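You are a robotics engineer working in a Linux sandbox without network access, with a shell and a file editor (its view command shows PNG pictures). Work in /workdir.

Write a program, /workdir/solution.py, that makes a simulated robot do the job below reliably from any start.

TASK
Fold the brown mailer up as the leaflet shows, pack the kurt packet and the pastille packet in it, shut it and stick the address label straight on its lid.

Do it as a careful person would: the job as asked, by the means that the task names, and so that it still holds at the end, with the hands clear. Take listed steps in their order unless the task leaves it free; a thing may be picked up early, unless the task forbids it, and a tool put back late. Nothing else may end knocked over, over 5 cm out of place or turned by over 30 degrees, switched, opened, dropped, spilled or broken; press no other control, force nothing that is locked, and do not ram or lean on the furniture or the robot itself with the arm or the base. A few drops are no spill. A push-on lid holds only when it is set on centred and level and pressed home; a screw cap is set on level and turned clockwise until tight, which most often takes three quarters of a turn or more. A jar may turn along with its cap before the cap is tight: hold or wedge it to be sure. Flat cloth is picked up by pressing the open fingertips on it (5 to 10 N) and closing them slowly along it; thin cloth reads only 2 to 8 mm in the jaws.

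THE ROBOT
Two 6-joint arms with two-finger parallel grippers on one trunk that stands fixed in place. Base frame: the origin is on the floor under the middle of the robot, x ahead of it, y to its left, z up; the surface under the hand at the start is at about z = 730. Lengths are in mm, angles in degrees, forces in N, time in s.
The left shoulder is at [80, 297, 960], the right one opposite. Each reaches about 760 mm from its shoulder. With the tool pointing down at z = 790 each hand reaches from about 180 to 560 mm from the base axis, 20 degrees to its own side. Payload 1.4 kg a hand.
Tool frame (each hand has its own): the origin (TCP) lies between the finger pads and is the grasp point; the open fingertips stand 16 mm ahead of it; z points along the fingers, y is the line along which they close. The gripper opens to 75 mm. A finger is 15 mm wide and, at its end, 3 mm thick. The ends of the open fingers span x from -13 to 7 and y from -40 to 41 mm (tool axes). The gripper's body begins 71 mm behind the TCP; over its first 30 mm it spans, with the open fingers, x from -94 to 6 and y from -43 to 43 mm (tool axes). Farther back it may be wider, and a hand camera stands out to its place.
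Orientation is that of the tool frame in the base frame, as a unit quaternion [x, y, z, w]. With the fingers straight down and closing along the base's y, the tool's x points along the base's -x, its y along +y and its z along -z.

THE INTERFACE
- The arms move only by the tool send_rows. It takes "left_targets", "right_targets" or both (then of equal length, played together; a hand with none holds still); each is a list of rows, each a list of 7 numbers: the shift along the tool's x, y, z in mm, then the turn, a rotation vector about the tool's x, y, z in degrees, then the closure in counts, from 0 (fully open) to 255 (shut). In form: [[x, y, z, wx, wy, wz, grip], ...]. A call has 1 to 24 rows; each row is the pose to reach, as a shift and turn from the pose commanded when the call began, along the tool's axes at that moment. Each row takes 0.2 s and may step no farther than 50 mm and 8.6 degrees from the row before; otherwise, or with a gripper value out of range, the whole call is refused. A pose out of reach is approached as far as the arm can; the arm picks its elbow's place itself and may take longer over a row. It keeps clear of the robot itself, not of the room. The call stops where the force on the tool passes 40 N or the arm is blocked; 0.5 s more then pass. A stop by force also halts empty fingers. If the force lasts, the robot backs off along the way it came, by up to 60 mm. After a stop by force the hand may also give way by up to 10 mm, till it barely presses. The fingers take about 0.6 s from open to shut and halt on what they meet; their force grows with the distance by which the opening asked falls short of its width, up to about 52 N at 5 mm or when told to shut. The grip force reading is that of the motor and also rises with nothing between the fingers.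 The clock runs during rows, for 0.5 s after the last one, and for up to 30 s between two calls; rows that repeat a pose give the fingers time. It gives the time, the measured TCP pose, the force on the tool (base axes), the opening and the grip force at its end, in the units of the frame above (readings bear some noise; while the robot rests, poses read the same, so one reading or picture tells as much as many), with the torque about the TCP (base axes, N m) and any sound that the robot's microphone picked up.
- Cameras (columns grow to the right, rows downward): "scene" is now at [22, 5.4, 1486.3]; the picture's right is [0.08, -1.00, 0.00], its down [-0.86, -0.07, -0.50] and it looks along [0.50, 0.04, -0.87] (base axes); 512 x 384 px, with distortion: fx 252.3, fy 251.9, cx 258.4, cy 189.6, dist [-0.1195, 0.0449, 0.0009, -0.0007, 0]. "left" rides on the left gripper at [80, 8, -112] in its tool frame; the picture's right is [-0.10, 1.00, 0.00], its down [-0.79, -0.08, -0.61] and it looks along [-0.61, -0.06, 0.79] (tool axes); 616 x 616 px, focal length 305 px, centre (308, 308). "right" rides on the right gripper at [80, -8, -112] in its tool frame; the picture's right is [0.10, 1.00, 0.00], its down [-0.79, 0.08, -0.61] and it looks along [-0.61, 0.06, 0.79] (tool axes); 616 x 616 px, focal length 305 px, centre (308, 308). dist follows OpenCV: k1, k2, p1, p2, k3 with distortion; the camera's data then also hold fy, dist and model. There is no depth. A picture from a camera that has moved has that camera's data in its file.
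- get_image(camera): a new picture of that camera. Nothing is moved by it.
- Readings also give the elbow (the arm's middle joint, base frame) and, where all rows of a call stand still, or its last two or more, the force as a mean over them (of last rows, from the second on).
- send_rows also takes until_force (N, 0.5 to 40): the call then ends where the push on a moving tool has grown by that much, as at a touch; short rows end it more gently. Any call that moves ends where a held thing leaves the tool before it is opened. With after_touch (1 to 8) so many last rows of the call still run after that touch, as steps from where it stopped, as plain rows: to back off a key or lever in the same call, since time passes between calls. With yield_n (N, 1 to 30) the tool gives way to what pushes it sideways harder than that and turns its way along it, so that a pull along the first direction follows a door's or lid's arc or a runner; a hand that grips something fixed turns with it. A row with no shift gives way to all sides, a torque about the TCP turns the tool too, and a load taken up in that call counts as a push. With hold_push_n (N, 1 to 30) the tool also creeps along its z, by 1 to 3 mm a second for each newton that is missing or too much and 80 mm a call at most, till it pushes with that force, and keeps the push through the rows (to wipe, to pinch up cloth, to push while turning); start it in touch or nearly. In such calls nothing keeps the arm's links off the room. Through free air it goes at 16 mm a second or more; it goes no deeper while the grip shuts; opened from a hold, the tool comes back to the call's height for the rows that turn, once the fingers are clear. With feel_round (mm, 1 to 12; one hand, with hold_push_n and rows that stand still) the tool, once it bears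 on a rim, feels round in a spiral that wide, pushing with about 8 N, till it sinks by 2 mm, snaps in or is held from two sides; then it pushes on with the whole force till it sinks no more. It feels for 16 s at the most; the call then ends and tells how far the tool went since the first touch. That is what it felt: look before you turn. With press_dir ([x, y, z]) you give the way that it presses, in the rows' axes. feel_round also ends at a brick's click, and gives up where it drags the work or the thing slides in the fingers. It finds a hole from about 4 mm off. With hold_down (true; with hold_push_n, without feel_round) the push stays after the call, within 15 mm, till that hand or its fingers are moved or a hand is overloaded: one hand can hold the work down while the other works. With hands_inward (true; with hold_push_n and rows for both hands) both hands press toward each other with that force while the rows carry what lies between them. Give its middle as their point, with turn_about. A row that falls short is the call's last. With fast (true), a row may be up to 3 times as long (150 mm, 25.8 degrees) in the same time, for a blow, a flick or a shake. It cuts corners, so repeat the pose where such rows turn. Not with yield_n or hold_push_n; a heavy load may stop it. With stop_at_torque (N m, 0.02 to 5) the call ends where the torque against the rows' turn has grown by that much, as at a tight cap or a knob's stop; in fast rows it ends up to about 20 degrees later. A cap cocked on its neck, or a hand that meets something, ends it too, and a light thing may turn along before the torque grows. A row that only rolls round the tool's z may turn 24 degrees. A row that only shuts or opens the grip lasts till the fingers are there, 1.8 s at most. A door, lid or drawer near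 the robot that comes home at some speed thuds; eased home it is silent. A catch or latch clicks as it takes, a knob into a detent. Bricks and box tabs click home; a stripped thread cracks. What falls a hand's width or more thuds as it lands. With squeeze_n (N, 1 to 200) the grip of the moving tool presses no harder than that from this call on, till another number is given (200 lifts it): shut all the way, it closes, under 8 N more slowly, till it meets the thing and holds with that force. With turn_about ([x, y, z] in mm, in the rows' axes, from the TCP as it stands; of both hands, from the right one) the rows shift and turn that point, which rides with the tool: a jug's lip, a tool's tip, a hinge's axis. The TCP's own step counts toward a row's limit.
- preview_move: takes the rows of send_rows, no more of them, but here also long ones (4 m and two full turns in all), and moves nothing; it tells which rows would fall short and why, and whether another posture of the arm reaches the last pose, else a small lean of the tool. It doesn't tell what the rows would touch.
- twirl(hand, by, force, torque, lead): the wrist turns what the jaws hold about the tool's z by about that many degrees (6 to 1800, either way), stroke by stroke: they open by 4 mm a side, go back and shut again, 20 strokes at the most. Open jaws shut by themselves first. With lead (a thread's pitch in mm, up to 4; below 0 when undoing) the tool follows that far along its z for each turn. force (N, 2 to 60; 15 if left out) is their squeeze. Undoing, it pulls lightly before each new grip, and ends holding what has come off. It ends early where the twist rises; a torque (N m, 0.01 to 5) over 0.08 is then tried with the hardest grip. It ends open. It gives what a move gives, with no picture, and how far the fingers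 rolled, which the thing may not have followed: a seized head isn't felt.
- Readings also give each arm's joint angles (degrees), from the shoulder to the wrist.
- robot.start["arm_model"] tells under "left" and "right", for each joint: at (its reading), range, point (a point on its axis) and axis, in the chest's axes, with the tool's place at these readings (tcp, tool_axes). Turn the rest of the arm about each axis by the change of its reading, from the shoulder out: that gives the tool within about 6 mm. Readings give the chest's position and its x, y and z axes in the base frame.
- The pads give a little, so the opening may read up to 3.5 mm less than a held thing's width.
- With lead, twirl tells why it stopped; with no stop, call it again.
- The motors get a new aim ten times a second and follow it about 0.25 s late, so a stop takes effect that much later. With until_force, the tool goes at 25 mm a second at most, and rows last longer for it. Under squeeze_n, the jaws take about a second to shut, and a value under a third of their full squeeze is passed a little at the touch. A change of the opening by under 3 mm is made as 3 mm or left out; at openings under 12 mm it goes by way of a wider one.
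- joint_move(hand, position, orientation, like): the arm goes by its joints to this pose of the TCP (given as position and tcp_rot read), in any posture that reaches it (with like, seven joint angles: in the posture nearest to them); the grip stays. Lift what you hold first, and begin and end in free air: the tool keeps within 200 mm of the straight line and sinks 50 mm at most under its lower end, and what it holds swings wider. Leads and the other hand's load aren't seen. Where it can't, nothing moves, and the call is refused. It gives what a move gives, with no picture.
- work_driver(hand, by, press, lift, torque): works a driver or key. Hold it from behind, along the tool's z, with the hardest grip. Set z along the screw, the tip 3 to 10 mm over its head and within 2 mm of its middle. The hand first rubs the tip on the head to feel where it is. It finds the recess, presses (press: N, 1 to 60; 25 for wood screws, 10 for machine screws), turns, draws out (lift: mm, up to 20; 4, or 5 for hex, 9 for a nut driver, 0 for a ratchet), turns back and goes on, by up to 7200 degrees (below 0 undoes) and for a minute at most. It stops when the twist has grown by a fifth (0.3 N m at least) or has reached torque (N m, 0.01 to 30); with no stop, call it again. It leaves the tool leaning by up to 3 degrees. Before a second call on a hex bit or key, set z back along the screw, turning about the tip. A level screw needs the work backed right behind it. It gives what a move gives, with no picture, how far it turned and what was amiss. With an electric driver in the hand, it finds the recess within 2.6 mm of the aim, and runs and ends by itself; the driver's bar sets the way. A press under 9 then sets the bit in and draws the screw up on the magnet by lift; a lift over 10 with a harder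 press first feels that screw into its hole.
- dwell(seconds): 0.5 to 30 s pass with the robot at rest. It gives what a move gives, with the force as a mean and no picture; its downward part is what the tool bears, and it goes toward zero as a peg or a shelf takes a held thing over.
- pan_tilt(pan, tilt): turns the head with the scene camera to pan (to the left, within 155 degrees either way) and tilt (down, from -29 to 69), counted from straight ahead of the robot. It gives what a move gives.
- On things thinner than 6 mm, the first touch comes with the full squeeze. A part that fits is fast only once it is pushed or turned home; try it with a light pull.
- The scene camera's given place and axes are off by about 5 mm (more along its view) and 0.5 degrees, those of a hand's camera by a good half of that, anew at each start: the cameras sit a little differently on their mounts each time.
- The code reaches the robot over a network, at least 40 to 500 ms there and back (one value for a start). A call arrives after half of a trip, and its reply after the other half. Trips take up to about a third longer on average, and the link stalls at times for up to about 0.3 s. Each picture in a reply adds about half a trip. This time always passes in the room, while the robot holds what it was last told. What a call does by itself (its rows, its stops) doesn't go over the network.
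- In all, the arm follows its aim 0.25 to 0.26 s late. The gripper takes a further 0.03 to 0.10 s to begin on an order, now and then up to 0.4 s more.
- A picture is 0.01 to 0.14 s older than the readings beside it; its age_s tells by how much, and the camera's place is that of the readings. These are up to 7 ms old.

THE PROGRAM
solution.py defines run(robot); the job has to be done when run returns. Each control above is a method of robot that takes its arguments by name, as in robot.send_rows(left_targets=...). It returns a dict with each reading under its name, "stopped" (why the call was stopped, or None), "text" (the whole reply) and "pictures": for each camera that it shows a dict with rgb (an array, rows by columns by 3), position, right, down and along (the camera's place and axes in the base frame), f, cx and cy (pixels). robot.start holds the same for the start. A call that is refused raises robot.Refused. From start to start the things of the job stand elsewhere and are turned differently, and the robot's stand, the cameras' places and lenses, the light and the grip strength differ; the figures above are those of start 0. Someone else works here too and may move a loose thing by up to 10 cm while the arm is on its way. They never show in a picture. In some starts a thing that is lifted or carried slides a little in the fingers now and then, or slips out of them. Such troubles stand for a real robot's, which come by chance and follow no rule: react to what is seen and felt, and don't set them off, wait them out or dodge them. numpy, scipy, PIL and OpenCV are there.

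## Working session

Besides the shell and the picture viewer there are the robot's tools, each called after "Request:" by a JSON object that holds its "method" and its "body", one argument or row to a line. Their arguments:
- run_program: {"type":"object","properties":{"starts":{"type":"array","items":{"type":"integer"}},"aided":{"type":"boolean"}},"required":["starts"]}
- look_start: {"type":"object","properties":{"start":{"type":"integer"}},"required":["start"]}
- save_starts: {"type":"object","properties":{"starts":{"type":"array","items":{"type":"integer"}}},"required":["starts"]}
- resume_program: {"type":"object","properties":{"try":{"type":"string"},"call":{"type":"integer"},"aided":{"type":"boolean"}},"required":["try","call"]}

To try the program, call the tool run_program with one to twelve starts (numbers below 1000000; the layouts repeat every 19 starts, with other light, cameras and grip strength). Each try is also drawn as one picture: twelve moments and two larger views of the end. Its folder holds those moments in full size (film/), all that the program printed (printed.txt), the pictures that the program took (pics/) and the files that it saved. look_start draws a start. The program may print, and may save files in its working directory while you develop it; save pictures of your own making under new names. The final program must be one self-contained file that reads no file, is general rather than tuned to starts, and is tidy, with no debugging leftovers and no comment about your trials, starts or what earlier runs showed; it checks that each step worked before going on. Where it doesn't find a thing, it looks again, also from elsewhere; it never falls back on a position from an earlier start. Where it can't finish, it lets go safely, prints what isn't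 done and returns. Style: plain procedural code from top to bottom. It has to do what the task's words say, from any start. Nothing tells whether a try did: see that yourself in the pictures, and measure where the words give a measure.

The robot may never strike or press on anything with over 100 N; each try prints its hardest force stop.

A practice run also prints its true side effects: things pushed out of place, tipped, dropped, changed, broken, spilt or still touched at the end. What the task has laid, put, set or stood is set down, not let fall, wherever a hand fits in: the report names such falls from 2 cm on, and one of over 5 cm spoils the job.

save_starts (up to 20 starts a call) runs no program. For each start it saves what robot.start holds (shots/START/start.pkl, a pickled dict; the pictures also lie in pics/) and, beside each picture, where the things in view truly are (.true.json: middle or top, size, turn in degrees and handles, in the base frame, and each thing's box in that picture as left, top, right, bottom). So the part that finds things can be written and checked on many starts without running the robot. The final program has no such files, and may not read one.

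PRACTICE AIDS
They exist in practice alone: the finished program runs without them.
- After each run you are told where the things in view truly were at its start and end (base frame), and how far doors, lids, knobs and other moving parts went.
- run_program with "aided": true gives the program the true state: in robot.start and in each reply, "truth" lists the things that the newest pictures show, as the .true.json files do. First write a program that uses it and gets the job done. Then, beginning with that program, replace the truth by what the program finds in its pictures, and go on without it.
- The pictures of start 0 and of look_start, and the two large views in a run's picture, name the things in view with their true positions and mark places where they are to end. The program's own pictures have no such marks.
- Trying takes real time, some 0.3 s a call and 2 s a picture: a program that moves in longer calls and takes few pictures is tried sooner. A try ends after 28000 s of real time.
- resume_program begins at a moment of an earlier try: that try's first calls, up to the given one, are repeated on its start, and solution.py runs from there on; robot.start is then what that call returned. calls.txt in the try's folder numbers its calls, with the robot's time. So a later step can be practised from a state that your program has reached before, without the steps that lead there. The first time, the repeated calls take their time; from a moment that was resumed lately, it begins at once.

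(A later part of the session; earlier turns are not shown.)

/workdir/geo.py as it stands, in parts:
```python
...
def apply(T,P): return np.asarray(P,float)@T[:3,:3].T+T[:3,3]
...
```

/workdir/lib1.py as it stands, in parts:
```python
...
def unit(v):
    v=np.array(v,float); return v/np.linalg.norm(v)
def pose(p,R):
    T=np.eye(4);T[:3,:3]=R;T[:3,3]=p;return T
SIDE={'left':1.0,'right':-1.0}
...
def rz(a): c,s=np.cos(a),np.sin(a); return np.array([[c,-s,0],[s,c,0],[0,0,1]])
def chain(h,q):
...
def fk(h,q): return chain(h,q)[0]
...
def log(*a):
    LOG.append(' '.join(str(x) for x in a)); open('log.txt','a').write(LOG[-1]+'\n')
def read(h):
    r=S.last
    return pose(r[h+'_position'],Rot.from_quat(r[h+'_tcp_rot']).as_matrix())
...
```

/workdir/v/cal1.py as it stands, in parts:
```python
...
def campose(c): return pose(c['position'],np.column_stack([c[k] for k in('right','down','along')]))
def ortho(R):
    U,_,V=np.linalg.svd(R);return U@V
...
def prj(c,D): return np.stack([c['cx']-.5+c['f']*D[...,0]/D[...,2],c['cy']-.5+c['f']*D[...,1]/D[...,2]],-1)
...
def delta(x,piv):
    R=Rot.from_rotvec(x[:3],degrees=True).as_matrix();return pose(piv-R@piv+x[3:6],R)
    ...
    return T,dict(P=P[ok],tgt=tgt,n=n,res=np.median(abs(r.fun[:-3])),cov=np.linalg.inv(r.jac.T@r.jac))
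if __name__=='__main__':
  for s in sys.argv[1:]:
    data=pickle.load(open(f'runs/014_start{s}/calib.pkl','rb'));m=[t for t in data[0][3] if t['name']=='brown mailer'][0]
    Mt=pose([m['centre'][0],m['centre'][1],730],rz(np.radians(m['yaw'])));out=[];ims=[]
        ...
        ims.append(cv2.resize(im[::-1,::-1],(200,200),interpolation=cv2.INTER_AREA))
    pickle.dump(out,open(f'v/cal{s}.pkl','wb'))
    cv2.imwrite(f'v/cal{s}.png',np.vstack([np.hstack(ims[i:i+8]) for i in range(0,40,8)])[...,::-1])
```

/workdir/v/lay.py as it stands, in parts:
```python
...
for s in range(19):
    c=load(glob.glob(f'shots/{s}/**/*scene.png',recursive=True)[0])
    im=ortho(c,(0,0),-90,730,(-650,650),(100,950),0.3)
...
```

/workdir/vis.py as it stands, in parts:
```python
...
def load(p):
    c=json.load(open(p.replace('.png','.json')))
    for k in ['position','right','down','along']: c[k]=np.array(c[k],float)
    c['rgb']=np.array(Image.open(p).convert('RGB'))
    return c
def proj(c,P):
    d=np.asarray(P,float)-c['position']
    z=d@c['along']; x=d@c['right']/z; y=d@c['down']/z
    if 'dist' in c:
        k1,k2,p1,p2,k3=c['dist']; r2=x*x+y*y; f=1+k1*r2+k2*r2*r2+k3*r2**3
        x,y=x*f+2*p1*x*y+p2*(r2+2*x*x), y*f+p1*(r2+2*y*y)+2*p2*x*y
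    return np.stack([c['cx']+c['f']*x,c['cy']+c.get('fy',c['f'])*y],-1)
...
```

View /workdir/v/cal16.png

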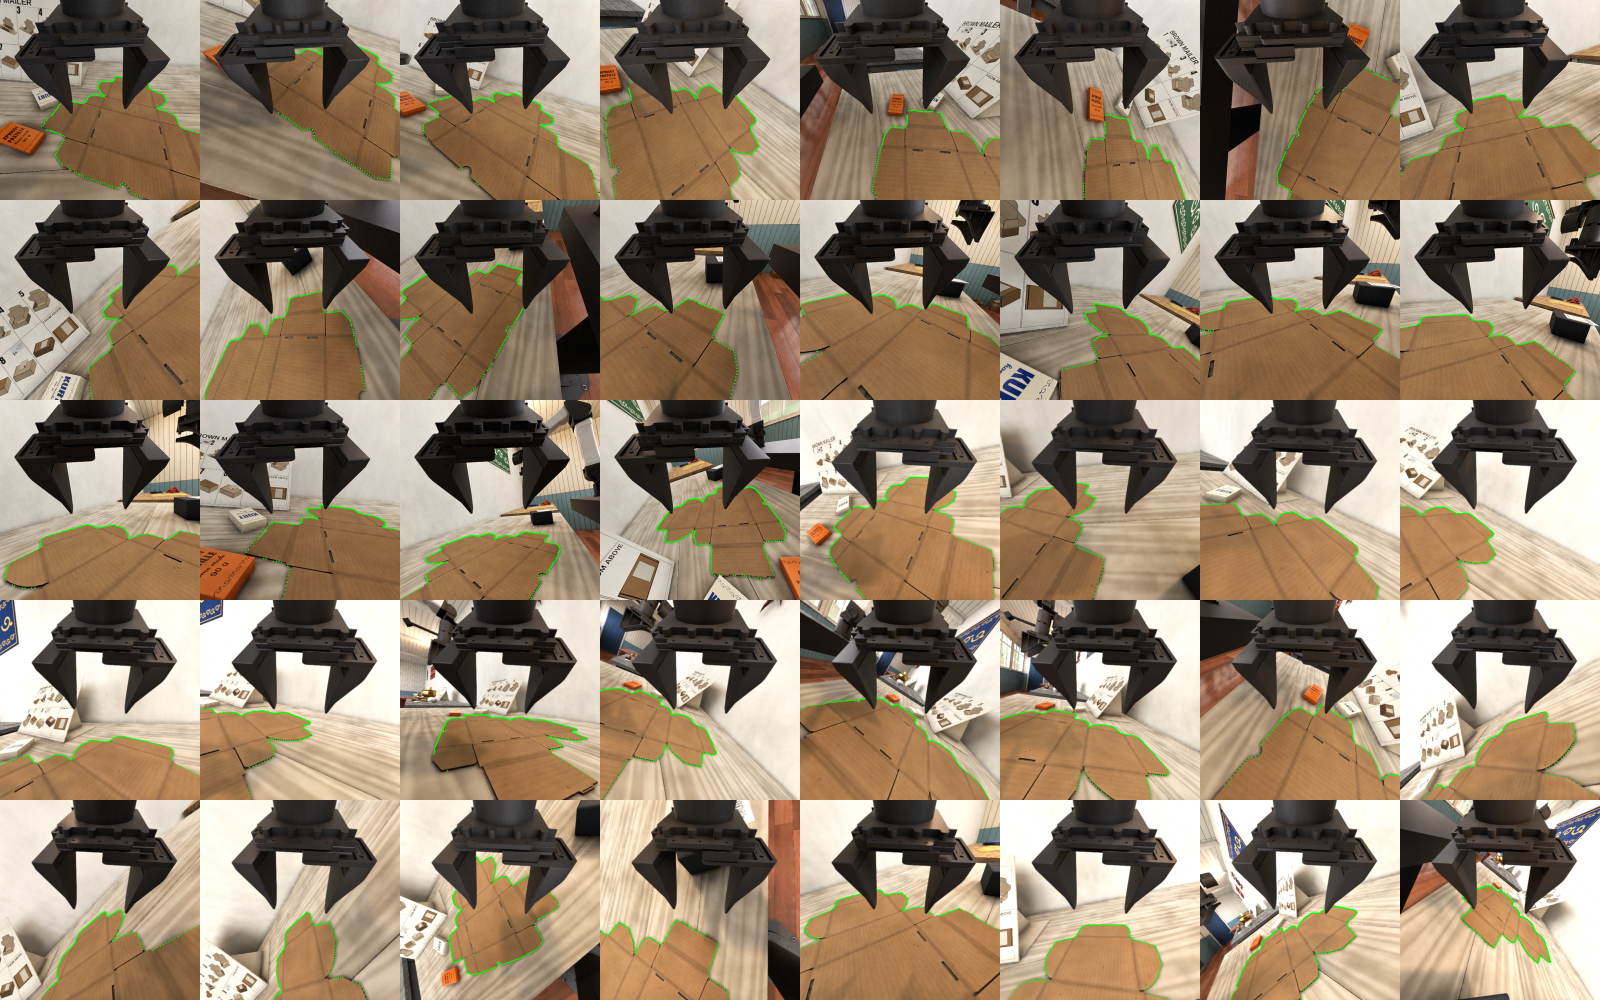

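```bash
cd /workdir && cat > v/cal2.py <<'EOF'
import sys,os;os.chdir('/workdir');exec(open('v/cal1.py').read().split("if __name__")[0])
def grav(h,q):
    T,P,A=chain(h,q);tau=np.zeros(6)
    masses=[(1,(P[1]+P[2])/2,1.2),(2,(P[2]+P[3])/2,1.0),(3,P[4],.45),(4,P[4],.35),(5,apply(T,[-44,0,-110]),.7),(5,apply(T,[80,0,-112]),.08)]
    for j,c,m in masses:
        for i in range(j+1): tau[i]+=np.cross(A[i],(c-P[i])/1000)@[0,0,-9.81*m]
    return tau
def model(d,x,kind):
    h,q=d['h'],d['q'];tau=d['tau']
    dq=x[:6].copy()
    if 'g' in kind: dq+=x[12:18]*tau/np.array([1,6,4,1,1,1])
    if 'b' in kind: dq+=x[18:24]*np.tanh(tau/.03)
    if 's' in kind: dq+=x[24:30]*(q-[20,25,100,30,90,0])/60
    return fk(h,q+dq)@d['X0']@delta(x[6:12],np.zeros(3))
def solve(D,kind,use=None):
    def res(x,D):
        Mt=D[0]['Mt']@pose([x[0],x[1],0],rz(np.radians(x[2])));out=[]
        for d in D:
            o=3+30*(d['h']=='right');T=np.linalg.inv(model(d,x[o:o+30],kind))@Mt
            out.append(((prj(d['c'],apply(T,d['P'][::6]))-d['tgt'][::6])*d['n'][::6]).sum(1))
        return out
    pr=np.r_[1,1,1,np.tile(np.r_[[3]*6,[.5]*3,[3]*3,[1]*18],2)]
    r=least_squares(lambda x:np.r_[np.concatenate(res(x,use or D)),x/pr],np.zeros(63),loss='soft_l1',f_scale=1.)
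    x=r.x;Mt=D[0]['Mt']@pose([x[0],x[1],0],rz(np.radians(x[2])));E=[]
    for d in D:
        o=3+30*(d['h']=='right');Cm=model(d,x[o:o+30],kind)@d['X'];Tt=Mt@np.linalg.inv(d['Mt'])@d['Tt']
        E.append(np.r_[Cm[:3,3]-Tt[:3,3],Rot.from_matrix(Cm[:3,:3]@Tt[:3,:3].T).as_rotvec(degrees=True)])
    return x,np.sqrt((np.array(E)**2).mean(0)),np.median(abs(r.fun[:-63]))
np.set_printoptions(precision=2)
if __name__=='__main__':
  for s in sys.argv[1:]:
    D=pickle.load(open(f'v/cal{s}.pkl','rb'))
    for h in SIDE:
        X0=np.mean([np.linalg.inv(d['X']) for d in D if d['h']==h],0);X0[:3,:3]=ortho(X0[:3,:3])
        for d in D:
            if d['h']==h: d['X0']=X0;d['tau']=grav(h,d['q'])
    for kind in['','g','gb','gs']:
        x,E,m=solve(D,kind);print(s,repr(kind),'rms',E,'px',round(m,2),'blank',x[:3])
        for o in(3,33): print('   off',x[o:o+6],'cam',x[o+6:o+12],*( ['g',x[o+12:o+18]] if 'g' in kind else []),*(['b',x[o+18:o+24]] if 'b' in kind else []),*(['s',x[o+24:o+30]] if 's' in kind else []))
EOF
time python v/cal2.py 16 35 54
```

```text
16 '' rms [1.98 2.79 1.99 0.71 0.44 0.39] px 1.13 blank [-11.96 -15.18   2.45]
   off [-2.83  0.27  0.94  3.12 -0.12 -3.7 ] cam [-0.67 -0.03  0.23 -2.58 -5.32  0.92]
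   off [ 2.7   0.38 -0.56 -1.13  0.39  0.15] cam [-0.11 -0.07  0.01 -0.7  -0.47 -5.42]
16 'g' rms [2.01 2.96 1.79 0.64 0.45 0.4 ] px 0.94 blank [-12.51 -20.2    2.75]
   off [-2.76 -2.03  2.26  1.96 -0.05 -3.38] cam [-0.31 -0.01  0.23 -2.31 -2.17  1.74] g [-0.    0.64  0.86 -0.23 -0.08  1.77]
   off [ 3.08 -1.06  0.27 -1.19  0.31  0.16] cam [-0.04 -0.    0.1  -1.11 -1.69 -3.87] g [-0.    0.37  0.    0.16  1.32  1.79]
16 'gb' rms [2.   2.94 1.77 0.63 0.49 0.4 ] px 0.85 blank [-12.43 -20.58   2.72]
   off [-2.72 -1.86  2.42  0.32 -0.03 -3.35] cam [-0.24 -0.02  0.22 -2.17 -1.02  1.38] g [ 0.    0.66  0.71 -0.29  0.16 -1.15] b [-0.   -0.18  0.21  1.49 -0.08  0.24]
   off [ 3.11 -1.34  0.59 -1.27  0.28  0.2 ] cam [-0.12 -0.02  0.08 -1.2  -1.87 -3.21] g [ 0.    0.48 -0.06  0.35  0.22  0.24] b [-0.   -0.14  0.06 -0.1   0.33  0.08]
16 'gs' rms [2.08 3.28 1.81 0.69 0.46 0.43] px 0.9 blank [-10.69 -21.91   2.62]
   off [-2.58  0.76  2.78  1.07 -0.12 -3.38] cam [-0.22 -0.02  0.21 -2.17 -1.56  0.48] g [-0.   -1.35  0.83  0.48  1.4   2.22] s [ 0.12  2.31 -0.22  0.71  0.77  0.1 ]
   off [ 3.07 -0.14  1.44 -1.99  0.35  0.21] cam [-0.1  -0.02  0.1  -1.28 -0.93 -4.23] g [-0.   -0.6   0.03  0.2   0.21  1.25] s [ 0.32  0.63 -0.63 -0.2  -0.23 -0.08]
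35 '' rms [2.06 2.35 1.88 0.54 0.49 0.32] px 1.0 blank [-11.28 -13.32   2.11]
   off [-2.78  0.34  0.37  3.57 -0.36 -3.89] cam [-0.47 -0.04  0.23 -2.63  1.76 -5.25]
   off [ 2.33  0.18 -0.26 -1.24  0.27  0.24] cam [ 0.05 -0.2  -0.18  0.62 -1.22 -2.36]
35 'g' rms [2.01 2.37 1.73 0.55 0.43 0.32] px 0.95 blank [-10.42 -15.16   2.15]
   off [-2.58 -0.59  0.85  2.82 -0.24 -3.64] cam [-0.45 -0.04  0.2  -2.19  2.59 -5.3 ] g [ 0.    0.33  0.44  0.07 -0.31 -1.44]
   off [ 2.45 -0.68  0.48 -1.46  0.28  0.29] cam [ 0.06 -0.2  -0.18  0.58 -1.34 -2.01] g [-0.    0.27 -0.04 -0.05  0.41 -0.39]
35 'gb' rms [1.71 2.21 1.67 0.56 0.36 0.29] px 0.9 blank [ -9.39 -13.46   1.98]
   off [-2.4  -0.36  0.54  2.93 -0.11 -3.59] cam [-0.6  -0.06  0.18 -2.1   1.49 -4.24] g [-0.    0.32  0.34 -0.06 -2.75 -0.39] b [ 0.   -0.04  0.06  0.15  0.57 -0.02]
   off [ 2.24 -0.61  0.42 -1.46  0.3   0.25] cam [ 0.07 -0.19 -0.17  0.47 -1.3  -2.05] g [ 0.    0.27 -0.04 -0.05  0.05 -0.31] b [-0.   -0.07  0.05 -0.01  0.05 -0.01]
35 'gs' rms [1.91 2.6  1.88 0.58 0.39 0.35] px 0.82 blank [-13.23 -17.31   2.59]
   off [-2.96 -0.73  3.41  1.88 -0.26 -3.7 ] cam [-0.58 -0.04  0.2  -2.14  3.49 -5.89] g [ 0.    0.12 -0.58  0.53 -2.24 -0.73] s [ 0.16 -1.05 -1.18  0.02 -0.72  0.1 ]
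   off [ 2.91 -0.37 -0.76 -0.91  0.3   0.26] cam [-0.01 -0.18 -0.15  0.38 -1.83 -1.8 ] g [ 0.    0.25  0.5  -0.55  0.16 -0.29] s [-0.18  0.14  0.17 -0.39 -0.12 -0.01]
54 '' rms [2.12 2.43 2.5  0.7  0.42 0.36] px 0.95 blank [-13.93 -16.98   2.6 ]
   off [-2.98  0.    1.42  2.86 -0.04 -3.69] cam [-0.76 -0.05  0.06 -0.26 -1.19 -1.54]
   off [ 2.83  0.19 -0.42 -1.14  0.15  0.22] cam [-0.09  0.05 -0.09  2.36 -2.32 -2.08]
54 'g' rms [2.13 2.91 2.4  0.65 0.47 0.42] px 0.78 blank [-13.64 -20.     2.89]
   off [-3.07 -2.41  2.6   2.79 -0.22 -3.5 ] cam [-0.63  0.01  0.14 -0.65 -2.63  0.62] g [-0.    0.76 -0.04  0.42  1.9  -3.04]
   off [ 3.09 -0.76  0.24 -1.47  0.17  0.14] cam [-0.09  0.04 -0.11  2.53 -2.14 -1.78] g [-0.    0.38 -0.    0.11 -0.13  0.51]
54 'gb' rms [2.06 2.84 2.37 0.63 0.45 0.42] px 0.72 blank [-13.56 -19.32   2.88]
   off [-3.04 -1.91  2.15  2.72 -0.22 -3.51] cam [-0.55 -0.01  0.11 -0.56 -2.02  0.25] g [ 0.    0.68  0.05  0.48  2.93 -1.28] b [ 0.   -0.18  0.2  -0.08 -0.25 -0.11]
   off [ 3.03 -0.7   0.17 -1.58  0.18  0.12] cam [-0.08  0.05 -0.09  2.4  -2.23 -1.57] g [ 0.    0.39  0.01  0.14 -0.16 -9.76] b [ 0.   -0.08  0.02  0.11  0.01  0.62]
54 'gs' rms [2.01 3.3  2.25 0.69 0.43 0.46] px 0.74 blank [-14.4  -20.83   3.03]
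   off [-3.18  0.63  2.16  2.14 -0.23 -3.58] cam [-0.83 -0.02  0.08 -0.21 -1.95  0.47] g [-0.   -1.57  0.88  0.68 -1.67 -2.05] s [ 0.01  3.17 -0.22  0.18 -1.33 -0.  ]
   off [ 3.22 -0.55  0.33 -1.56  0.17  0.18] cam [-0.07  0.05 -0.1   2.45 -2.44 -1.31] g [-0.    0.14  0.03  0.14  0.07 -1.11] s [ 0.02  0.13 -0.17 -0.12  0.02 -0.17]
real	0m35.779s
user	0m55.457s
sys	0m0.072s
```

```bash
cd /workdir && cat > v/cal3.py <<'EOF'
import sys,os;os.chdir('/workdir');exec(open('v/cal2.py').read().split("if __name__")[0])
NP=48
def model(d,x,kind):
    h,q=d['h'],d['q'];tau=d['tau']
    dq=x[:6].copy()
    if 'g' in kind: dq+=x[12:18]*tau/np.array([1,6,4,1,1,1])
    if 'b' in kind: dq+=x[18:24]*np.tanh(tau/.03)
    if 's' in kind: dq+=x[24:30]*(q-[20,25,100,30,90,0])/60
    T=fk(h,q+dq)
    if 'B' in kind: T=delta(x[30:36],np.array([60,300*SIDE[h],900.]))@T
    if 'L' in kind:
        _,P,A=chain(h,q);T[:3,3]+=x[36]*unit(P[2]-P[1])+x[37]*unit(P[3]-P[2])+x[38]*unit(P[4]-P[3])
    return T@d['X0']@delta(x[6:12],np.zeros(3))
def solve(D,kind,use=None,free=.3):
    def res(x,D):
        Mt=D[0]['Mt']@pose([x[0],x[1],0],rz(np.radians(x[2])));out=[]
        for d in D:
            o=3+NP*(d['h']=='right');T=np.linalg.inv(model(d,x[o:o+NP],kind))@Mt
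            out.append(((prj(d['c'],apply(T,d['P'][::8]))-d['tgt'][::8])*d['n'][::8]).sum(1))
        return out
    pr=np.r_[free,free,free,np.tile(np.r_[[3]*6,[.5]*3,[3]*3,[1]*18,[2]*3,[5]*3,[3]*12],2)]
    act=np.r_[[1]*3,np.tile(np.r_[[1]*12,['g' in kind]*6,['b' in kind]*6,['s' in kind]*6,['B' in kind]*6,['L' in kind]*3,[0]*9],2)]>0
    def full(y): x=np.zeros(len(pr));x[act]=y;return x
    r=least_squares(lambda y:np.r_[np.concatenate(res(full(y),use or D)),y/pr[act]],np.zeros(act.sum()),loss='soft_l1',f_scale=1.)
    x=full(r.x);Mt=D[0]['Mt']@pose([x[0],x[1],0],rz(np.radians(x[2])));E=[]
    for d in D:
        o=3+NP*(d['h']=='right');Cm=model(d,x[o:o+NP],kind)@d['X'];Tt=Mt@np.linalg.inv(d['Mt'])@d['Tt']
        E.append(np.r_[Cm[:3,3]-Tt[:3,3],Rot.from_matrix(Cm[:3,:3]@Tt[:3,:3].T).as_rotvec(degrees=True)])
    return x,np.sqrt((np.array(E)**2).mean(0)),np.median(abs(r.fun[:-act.sum()]))
def load(s):
    D=pickle.load(open(f'v/cal{s}.pkl','rb'))
    for h in SIDE:
        X0=np.mean([np.linalg.inv(d['X']) for d in D if d['h']==h],0);X0[:3,:3]=ortho(X0[:3,:3])
        for d in D:
            if d['h']==h: d['X0']=X0;d['tau']=grav(h,d['q'])
    return D
if __name__=='__main__':
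  for s in sys.argv[1:]:
    D=load(s)
    for kind in['B','Bg','BgL','BgbL']:
        x,E,m=solve(D,kind);print(s,repr(kind),'rms',E,'px',round(m,2),'blank',x[:3])
        for o in(3,3+NP): print('   off',x[o:o+6],'cam',x[o+6:o+12],*[v for k,a,b in[('g',12,18),('b',18,24),('s',24,30),('B',30,36),('L',36,39)] if k in kind for v in(k,x[o+a:o+b])])
EOF
OMP_NUM_THREADS=1 python v/cal3.py 16 35
```

```text
Traceback (most recent call last):
  File "/workdir/v/cal3.py", line 1, in <module>
    import sys,os;os.chdir('/workdir');exec(open('v/cal2.py').read().split("if __name__")[0])
                                       ~~~~^^^^^^^^^^^^^^^^^^^^^^^^^^^^^^^^^^^^^^^^^^^^^^^^^^
  File "<string>", line 1
    import sys,os;os.chdir('/workdir');exec(open('v/cal1.py').read().split("
                                                                           ^
SyntaxError: unterminated string literal (detected at line 1)
```

```bash
cd /workdir && sed -i '1s/.*/import sys,os;os.chdir("\/workdir");exec(open("v\/cal2.py").read().rsplit("if __name__",1)[0])/' v/cal3.py && OMP_NUM_THREADS=1 python v/cal3.py 16 35
```

```text
16 'B' rms [1.33 1.71 1.12 0.35 0.28 0.27] px 0.8 blank [-0.02 -0.01  0.  ]
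   off [-0.28  1.9   0.16  3.36 -0.22 -3.32] cam [-0.19 -0.21 -0.02 -0.65 -1.68  1.36] B [ 0.31 -2.03  0.12 16.36 -4.18 -5.25]
   off [ 0.37  1.42 -0.81 -1.28  0.44  0.36] cam [ 0.11 -0.07  0.01 -0.72  0.96 -5.06] B [ 0.25 -0.94  0.17 -4.46 -3.7  -2.29]
16 'Bg' rms [1.23 1.66 1.05 0.28 0.26 0.26] px 0.65 blank [-0.02 -0.02  0.  ]
   off [-0.21  0.9   0.39  2.95 -0.2  -3.28] cam [-0.07 -0.15  0.03 -0.92 -2.17  2.76] g [ 0.    0.25  0.64 -0.02  1.42  1.15] B [ 0.1  -2.02  0.09 18.9  -4.56 -4.22]
   off [ 0.32 -0.29 -0.41 -0.82  0.34  0.3 ] cam [ 0.24 -0.04  0.07 -1.27  0.58 -3.53] g [0.   0.37 0.15 0.2  1.29 1.9 ] B [ 0.38 -1.02  0.14 -2.6  -2.38 -6.58]
16 'BgL' rms [1.17 1.75 1.09 0.31 0.25 0.26] px 0.59 blank [-0.02 -0.02  0.09]
   off [-0.27  1.6  -0.02  3.6  -0.23 -3.27] cam [-0.18 -0.17 -0.01 -0.55 -2.16  1.98] g [-0.   -0.01 -0.05 -0.06  1.04  0.12] B [  0.35  -1.77   0.12  19.64  -5.85 -10.43] L [ 0.13 -4.77 -2.73]
   off [ 0.38 -0.08 -0.22 -1.37  0.34  0.31] cam [ 0.17 -0.09  0.03 -1.15  0.91 -4.28] g [0.   0.35 0.3  0.49 1.11 1.74] B [ 0.44 -1.17  0.17 -2.59 -2.8   0.12] L [-2.    0.98  4.29]
16 'BgbL' rms [1.14 1.66 1.08 0.32 0.25 0.25] px 0.54 blank [-0.02 -0.02  0.02]
   off [-0.28  1.58  0.28  2.29 -0.24 -3.31] cam [-0.15 -0.19 -0.02 -0.5  -0.8   0.98] g [-0.   -0.05 -0.16 -0.02  1.43 -0.28] b [-0.    0.16  0.03  1.01 -0.16  0.06] B [ 0.39 -1.76  0.13 19.69 -6.15 -8.88] L [-0.22 -5.11 -1.03]
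   off [ 0.36 -0.09  0.07 -1.47  0.29  0.28] cam [ 0.09 -0.08  0.04 -1.26  0.43 -3.33] g [ 0.    0.35  0.1   0.61  0.2  -0.12] b [ 0.   -0.01  0.01 -0.08  0.35  0.1 ] B [ 0.47 -1.08  0.16 -1.74 -2.71 -0.79] L [-2.06 -0.57  2.59]
35 'B' rms [1.09 1.69 0.9  0.28 0.19 0.24] px 0.71 blank [-0.02 -0.01  0.01]
   off [-0.4   2.04 -0.07  3.38 -0.32 -3.37] cam [-0.38 -0.18  0.06 -1.56  3.59 -6.01] B [ 0.39 -1.83  0.18 15.02 -5.49 -3.31]
   off [ 0.23  0.77 -0.48 -1.31  0.29  0.26] cam [ 0.09 -0.18 -0.12  0.06 -0.75 -2.52] B [ 0.08 -0.42  0.1  -4.44 -2.34 -0.4 ]
35 'Bg' rms [1.09 1.47 0.7  0.2  0.17 0.23] px 0.66 blank [-0.02 -0.01  0.01]
   off [-0.33  2.09 -0.17  3.04 -0.39 -3.31] cam [-0.16 -0.11  0.09 -1.33  3.16 -4.5 ] g [ 0.    0.07  0.3   0.43  1.69 -1.77] B [ 0.06 -2.26  0.15 15.15 -4.5  -2.74]
   off [ 0.25  0.33 -0.1  -1.47  0.26  0.28] cam [ 0.16 -0.18 -0.12  0.1  -1.22 -1.46] g [-0.    0.12  0.04  0.05  0.87  0.16] B [ 0.19 -0.49  0.11 -3.5  -2.52 -0.19]
35 'BgL' rms [1.11 1.5  0.75 0.21 0.2  0.23] px 0.65 blank [-0.02 -0.01 -0.01]
   off [-0.32  1.93  0.15  3.   -0.41 -3.28] cam [-0.25 -0.08  0.13 -1.62  4.34 -6.27] g [ 0.   -0.03 -0.03  0.61  0.96 -1.79] B [ 0.25 -1.95  0.14 17.65 -5.54 -3.11] L [-0.95 -3.64  2.63]
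   off [ 0.25 -0.06  0.29 -1.72  0.29  0.28] cam [ 0.21 -0.17 -0.11  0.04 -1.07 -1.31] g [0.   0.27 0.12 0.2  0.87 0.12] B [ 0.27 -0.63  0.11 -4.18 -2.62  3.15] L [-0.42  1.55  2.68]
35 'BgbL' rms [1.11 1.48 0.76 0.2  0.24 0.21] px 0.64 blank [-0.02 -0.01 -0.  ]
   off [-0.3   2.09 -0.02  2.84 -0.33 -3.26] cam [-0.35 -0.1   0.11 -1.56  3.15 -5.34] g [-0.   -0.11 -0.04  0.55 -0.38 -0.58] b [ 0.    0.19 -0.    0.09  0.34 -0.09] B [ 0.29 -1.84  0.14 16.37 -4.8  -1.  ] L [-0.82 -3.55  2.13]
   off [ 0.26 -0.05  0.24 -1.71  0.3   0.29] cam [ 0.21 -0.17 -0.11  0.04 -1.12 -1.27] g [ 0.    0.27  0.11  0.2   0.72 -0.24] b [-0.   -0.01  0.03  0.01  0.02  0.04] B [ 0.27 -0.62  0.12 -4.12 -2.72  3.07] L [-0.48  1.49  2.6 ]
```

```bash
cd /workdir && cat > v/tips.py <<'EOF'
import sys,os;os.chdir('/workdir');exec(open('v/cal1.py').read().rsplit("if __name__",1)[0])
rows=[]
for s in (16,35,54):
    data=pickle.load(open(f'runs/014_start{s}/calib.pkl','rb'));row=[]
    for h in SIDE:
        D=[d for d in data[1:] if d[0]==h];im=np.percentile([d[2]['rgb'] for d in D[:6]],80,0).astype(np.uint8)
        r,c=D[0][1],D[0][2];X=np.linalg.inv(campose(c))@pose(r[h+'_position'],Rot.from_quat(r[h+'_tcp_rot']).as_matrix())
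        print(s,h,c['f'],np.linalg.inv(X)[:3].ravel().round(3).tolist(),r[h+'_gripper_width'])
        big=cv2.resize(im,None,fx=3,fy=3,interpolation=cv2.INTER_CUBIC)
        for sg in(1,-1):
            for p in [(4,37.5*sg,16),(4,40.5*sg,16),(7,37.5*sg,0),(-13,37.5*sg,0)]:
                uv=prj(c,apply(X,p));cv2.circle(big,tuple(np.rint((uv+.5)*3-.5).astype(int)),2,(255,0,0),-1)
        row.append(big[700:1100,550:1300][::-1,::-1])
    rows.append(np.hstack(row))
cv2.imwrite('v/tips.png',np.vstack(rows)[...,::-1])
EOF
python v/tips.py
```

```text
16 left 304.6 [-0.096, -0.787, -0.61, 80.824, 0.995, -0.077, -0.058, 7.326, -0.001, -0.612, 0.791, -113.38] 74.9
16 right 304.6 [0.099, -0.787, -0.609, 80.98, 0.995, 0.078, 0.062, -6.791, -0.001, -0.612, 0.79, -111.091] 74.9
35 left 304.6 [-0.095, -0.788, -0.608, 80.042, 0.995, -0.076, -0.058, 5.685, -0.001, -0.611, 0.792, -111.956] 75.0
35 right 304.6 [0.098, -0.787, -0.609, 81.511, 0.995, 0.077, 0.06, -6.915, -0.0, -0.612, 0.791, -112.244] 75.0
54 left 304.6 [-0.097, -0.787, -0.609, 78.321, 0.995, -0.076, -0.059, 9.017, 0.0, -0.612, 0.791, -112.148] 75.0
54 right 304.6 [0.096, -0.787, -0.61, 80.554, 0.995, 0.077, 0.058, -8.934, 0.001, -0.612, 0.79, -111.676] 75.0
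```

View /workdir/v/tips.png

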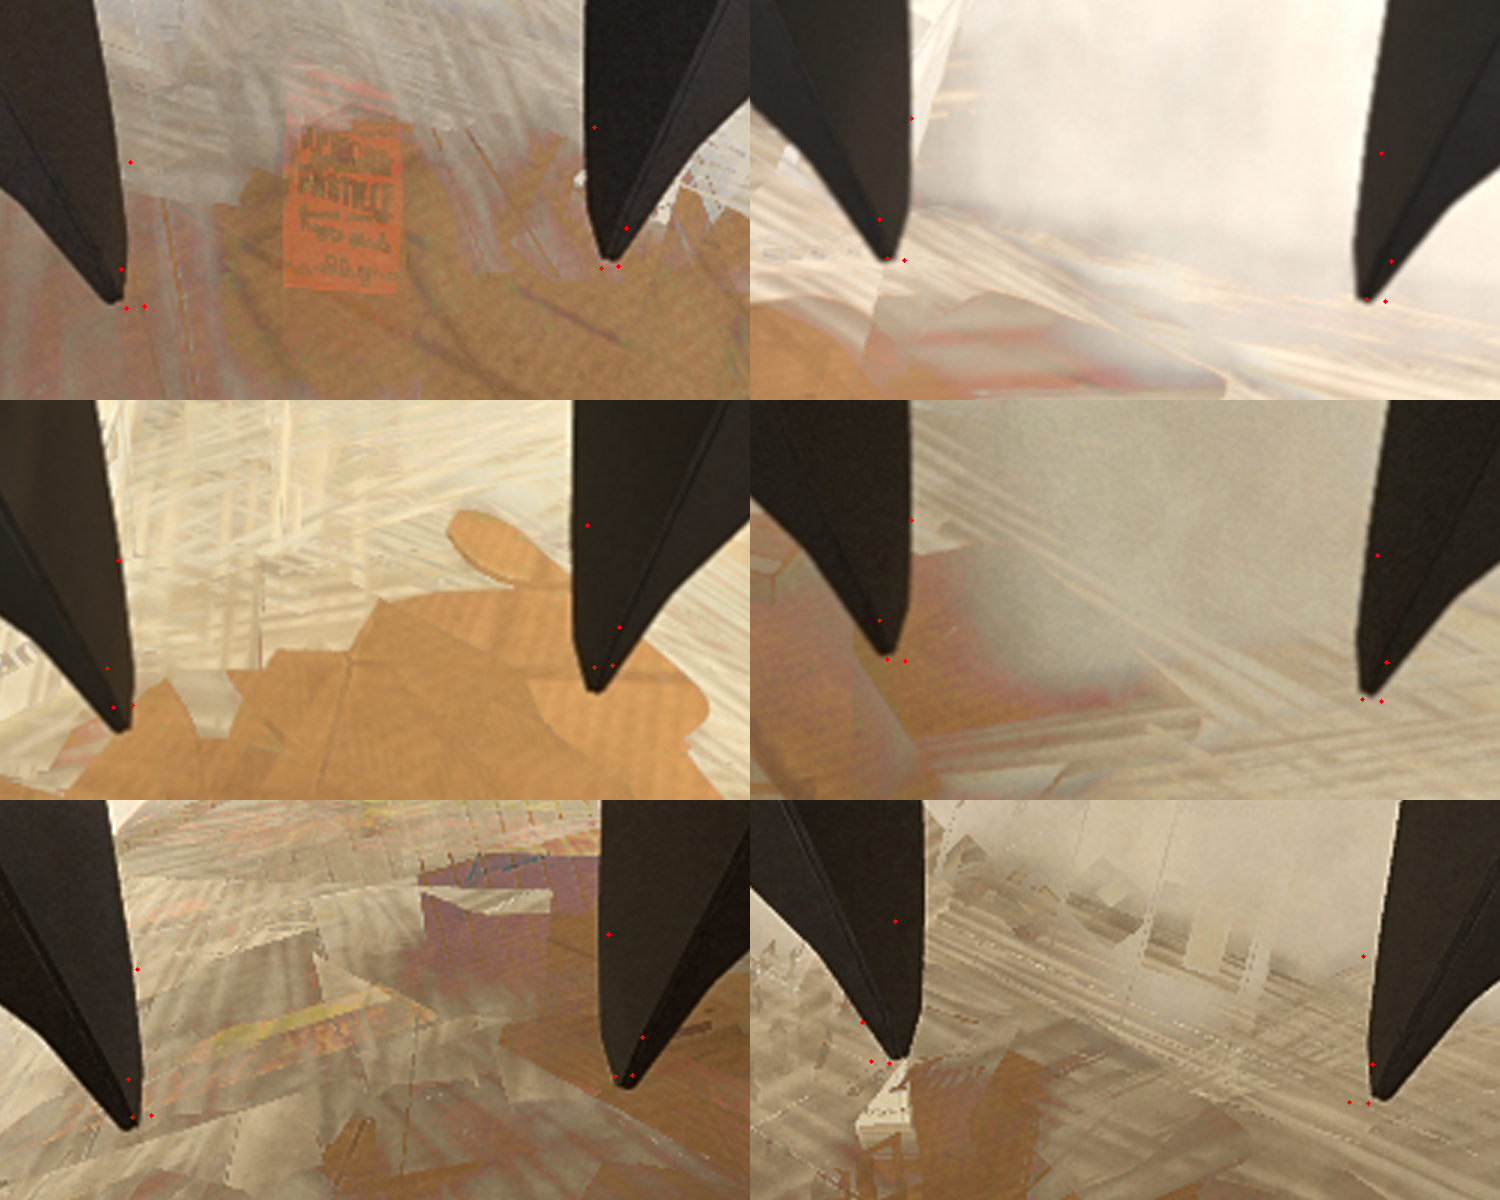

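```bash
cd /workdir && cat > v/tips2.py <<'EOF'
import sys,os;os.chdir('/workdir');exec(open('v/cal1.py').read().rsplit("if __name__",1)[0])
import glob
def apex(ims,c,X,sg):
    u,v=np.rint(prj(c,apply(X,(4,38.7*sg,16)))).astype(int)
    g=np.max([im[v-24:v+24,u-24:u+24].astype(np.float32).mean(2) for im in ims],0)
    g=cv2.resize(cv2.GaussianBlur(g,(0,0),.6),None,fx=4,fy=4,interpolation=cv2.INTER_CUBIC)
    lo,hi=np.percentile(g[-40:],10),np.percentile(g[:60],30)
    n,lab,st,_=cv2.connectedComponentsWithStats((g<(lo+hi)/2).astype(np.uint8))
    k=1+st[1:,4].argmax();y,x=np.nonzero(lab==k);top=y<=y.min()+4
    return np.array([u-24+(x[top].mean()+.5)/4-.5,v-24+y.min()/4-.5]),hi/lo
A=[]
for f in sorted(glob.glob('shots/*/start.pkl')):
    r=pickle.load(open(f,'rb'))
    for h in SIDE:
        c=r['pictures'][h];X=np.linalg.inv(campose(c))@pose(r[h+'_position'],Rot.from_quat(r[h+'_tcp_rot']).as_matrix());Xi=np.linalg.inv(X);o=[]
        for sg in(1,-1):
            uv,k=apex([c['rgb']],c,X,sg);d=Xi[:3,:3]@[(uv[0]+.5-c['cx'])/c['f'],(uv[1]+.5-c['cy'])/c['f'],1]
            o+=list(Xi[:2,3]+d[:2]*(16-Xi[2,3])/d[2])+[k]
        A.append(o+list(Xi[:3,3]*[1,SIDE[h],1])+[c['f']])
A=np.array(A);np.set_printoptions(precision=2)
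print(A[:12]);g=(A[:,2]>2)&(A[:,5]>2);print(g.sum(),np.median(A[g],0),A[g].mean(0),A[g].std(0),np.median(A[g,1]-A[g,4]),np.std(A[g,1]-A[g,4]),np.std(A[g,0]-A[g,3]))
EOF
python v/tips2.py
```

```text
[[   7.47   37.88    3.82    6.76  -40.47    3.09   79.28    6.46 -113.36  304.6 ]
 [   7.74   34.09    2.68    7.85  -45.26    2.78   80.94    9.47 -111.85  304.6 ]
 [  11.84   44.42    2.09    4.13  -39.39    2.49   79.25    8.72 -112.9   304.6 ]
 [   6.35   36.63    3.38    7.08  -38.47    2.53   78.96    8.3  -111.73  304.6 ]
 [   2.3    39.43    4.17    2.71  -38.74    6.25   78.47    7.87 -113.27  304.6 ]
 [   2.39   39.98    4.59    2.55  -40.72    4.77   79.59    9.24 -111.36  304.6 ]
 [   4.57   38.54    3.59    4.25  -42.11    3.35   79.61    6.91 -112.89  304.6 ]
 [   7.7    38.83    3.49    7.71  -42.05    3.27   81.06    9.04 -111.31  304.6 ]
 [   3.87   41.8     2.34    4.19  -35.54    2.52   80.27    9.43 -113.29  304.6 ]
 [  -0.03   39.82    2.64    0.69  -35.69    1.58   78.65    7.19 -111.7   304.6 ]
 [   4.35   39.34    3.84    3.98  -40.09    4.09   81.72    7.99 -113.52  304.6 ]
 [   5.11   43.14    3.99    5.2   -36.72    3.71   80.69    6.17 -111.91  304.6 ]]
48 [   6.04   39.4     3.53    5.73  -39.63    3.7    80.14    8.01 -112.22  304.6 ] [   5.8    39.58    3.54    5.53  -39.95    3.95   80.11    7.87 -112.37  304.6 ] [2.68 2.75 0.94 2.14 2.66 1.16 0.96 1.12 0.76 0.  ] 79.43735359109108 1.9966983595434757 1.5016767451702882
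```

```bash
cd /workdir && cat > v/col.py <<'EOF'
import sys,os;os.chdir('/workdir');exec(open('v/cal1.py').read().rsplit("if __name__",1)[0])
import glob,json,vis
np.set_printoptions(precision=2)
for s in list(range(19))+[86,105,124]:
    f=glob.glob(f'shots/{s}/**/*scene.png',recursive=True)[0];c=vis.load(f)
    t=json.load(open(f.replace('.png','.true.json')));t=t if isinstance(t,list) else t['things'];d={x['name']:x for x in t}
    im=c['rgb'].astype(np.float32)+4;F=np.dstack([np.log(im[...,0]/im[...,2]),np.log(im[...,0]/im[...,1]),np.log(im.mean(2))])
    def at(P):
        uv=np.rint(vis.proj(c,P)-.5).astype(int).clip(0,[511,383]);return F[uv[:,1],uv[:,0]]
    rng=np.random.default_rng(0);o=[]
    T=at(np.c_[rng.uniform(250,700,3000),rng.uniform(-500,500,3000),np.full(3000,730)]);T=T[(T[:,2]>np.median(T[:,2]))];tb=np.median(T,0)
    for n,(w,l) in[('brown mailer',(200,60)),('pastille packet',(18,45)),('kurt packet',(22,45)),('address label',(30,45))]:
        if n not in d: o.append(np.zeros(3));continue
        m=d[n];A=at(apply(pose(m['centre'],rz(np.radians(m['yaw']))),np.c_[rng.uniform(-w,w,500),rng.uniform(-l,l,500),np.full(500,0 if w>25 else 9)]))
        A=A[A[:,0 if n[0] in'bp' else 2]>np.percentile(A[:,0 if n[0] in'bp' else 2],50)];o.append(np.median(A,0)-tb)
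    print(s,tb,*o,'floor',np.median(F[330:380,0:40].reshape(-1,3),0)-tb)
EOF
python v/col.py
```

```text
0 [0.31 0.11 5.18] [ 0.54  0.23 -0.54] [ 1.69  0.74 -0.6 ] [-0.17 -0.1   0.32] [-0.23 -0.11  0.35] floor [ 0.65  0.43 -0.37]
1 [0.26 0.08 5.12] [ 0.66  0.25 -0.93] [ 1.45  0.65 -0.61] [ 0.06  0.01 -0.19] [-0.13 -0.04  0.28] floor [ 0.73  0.44 -1.09]
2 [0.32 0.12 4.74] [ 0.55  0.21 -0.61] [ 1.49  0.69 -0.53] [ 0.05  0.01 -0.07] [-0.16 -0.06  0.51] floor [ 0.88  0.51 -1.04]
3 [0.28 0.11 5.15] [ 0.48  0.2  -0.31] [ 1.61  0.67 -0.55] [-0.07 -0.04  0.23] [-0.2  -0.1   0.37] floor [ 0.62  0.41 -0.63]
4 [0.4  0.15 5.04] [ 0.62  0.25 -0.65] [ 1.43  0.65 -0.48] [-0.01 -0.02  0.09] [-0.17 -0.05  0.  ] floor [ 0.62  0.37 -1.01]
5 [0.32 0.12 5.19] [ 0.54  0.24 -0.51] [ 0.51  0.34 -2.07] [-0.07 -0.04  0.1 ] [-0.25 -0.09  0.07] floor [ 0.67  0.43 -0.91]
6 [0.3  0.13 5.2 ] [ 0.53  0.22 -0.3 ] [ 0.22  0.19 -1.66] [-0.09 -0.05  0.17] [-0.19 -0.09  0.29] floor [ 0.47  0.34 -0.55]
7 [0.34 0.11 5.01] [ 0.5   0.21 -0.36] [ 2.16  0.82 -0.73] [-0.06 -0.04  0.15] [-0.17 -0.06  0.46] floor [ 0.66  0.41 -0.74]
8 [0.23 0.06 4.96] [ 0.64  0.26 -0.58] [ 1.31  0.6  -0.41] [-0.05 -0.02  0.22] [-0.13 -0.03  0.49] floor [-0.17 -0.04 -1.08]
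9 [0.31 0.11 5.02] [ 0.52  0.22 -0.42] [ 1.17  0.51 -0.56] [-0.09 -0.04  0.17] [-0.21 -0.07  0.23] floor [ 0.65  0.42 -0.63]
10 [0.35 0.11 5.22] [ 0.6   0.25 -0.57] [ 1.69  0.72 -0.68] [-0.07 -0.04  0.15] [-0.21 -0.11  0.29] floor [ 0.86  0.5  -1.17]
11 [0.26 0.03 4.97] [ 0.61  0.22 -0.91] [ 1.51  0.66 -0.42] [ 0.04  0.   -0.14] [-0.14 -0.04  0.3 ] floor [ 0.9   0.51 -1.44]
12 [0.31 0.15 5.25] [ 0.54  0.24 -0.46] [ 2.25  0.83 -0.77] [-0.11 -0.07  0.21] [-0.23 -0.09  0.19] floor [ 0.7   0.45 -0.85]
13 [0.4  0.16 4.93] [ 0.61  0.24 -0.62] [ 1.82  0.74 -0.58] [-0.1  -0.04  0.28] [-0.15 -0.04  0.4 ] floor [ 0.71  0.42 -0.74]
14 [0.46 0.18 4.91] [ 0.61  0.25 -0.47] [ 0.17  0.15 -1.98] [-0.07 -0.06  0.26] [-0.22 -0.09  0.48] floor [ 0.67  0.4  -0.81]
15 [0.38 0.16 4.96] [ 0.55  0.22 -0.44] [ 1.92  0.72 -0.48] [-0.02 -0.02  0.08] [-0.14 -0.04  0.41] floor [ 0.76  0.45 -0.78]
16 [0.23 0.11 5.18] [ 0.53  0.23 -0.4 ] [ 1.54  0.68 -0.62] [-0.09 -0.05  0.27] [-0.21 -0.11  0.36] floor [ 0.54  0.34 -0.73]
17 [0.28 0.12 5.08] [ 0.51  0.22 -0.37] [ 1.83  0.74 -0.62] [-0.03 -0.03  0.15] [-0.18 -0.1   0.44] floor [ 0.62  0.39 -0.75]
18 [0.22 0.08 4.86] [ 0.5   0.22 -0.49] [ 1.68  0.75 -0.71] [-0.04 -0.02  0.24] [-0.26 -0.08  0.5 ] floor [ 0.87  0.52 -0.5 ]
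86 [0.26 0.06 5.25] [ 0.55  0.21 -0.77] [ 1.55  0.65 -0.51] [-0.15 -0.06  0.26] [-0.24 -0.06  0.3 ] floor [ 0.62  0.39 -1.02]
105 [0.3  0.11 5.11] [ 0.53  0.22 -0.49] [ 1.53  0.63 -0.49] [-0.12 -0.05  0.23] [-0.17 -0.05  0.35] floor [ 0.61  0.41 -0.6 ]
124 [0.27 0.09 5.06] [ 0.62  0.24 -0.89] [ 0.94  0.47 -1.19] [-0.14 -0.06  0.17] [-0.19 -0.07  0.4 ] floor [ 0.72  0.45 -0.81]
```

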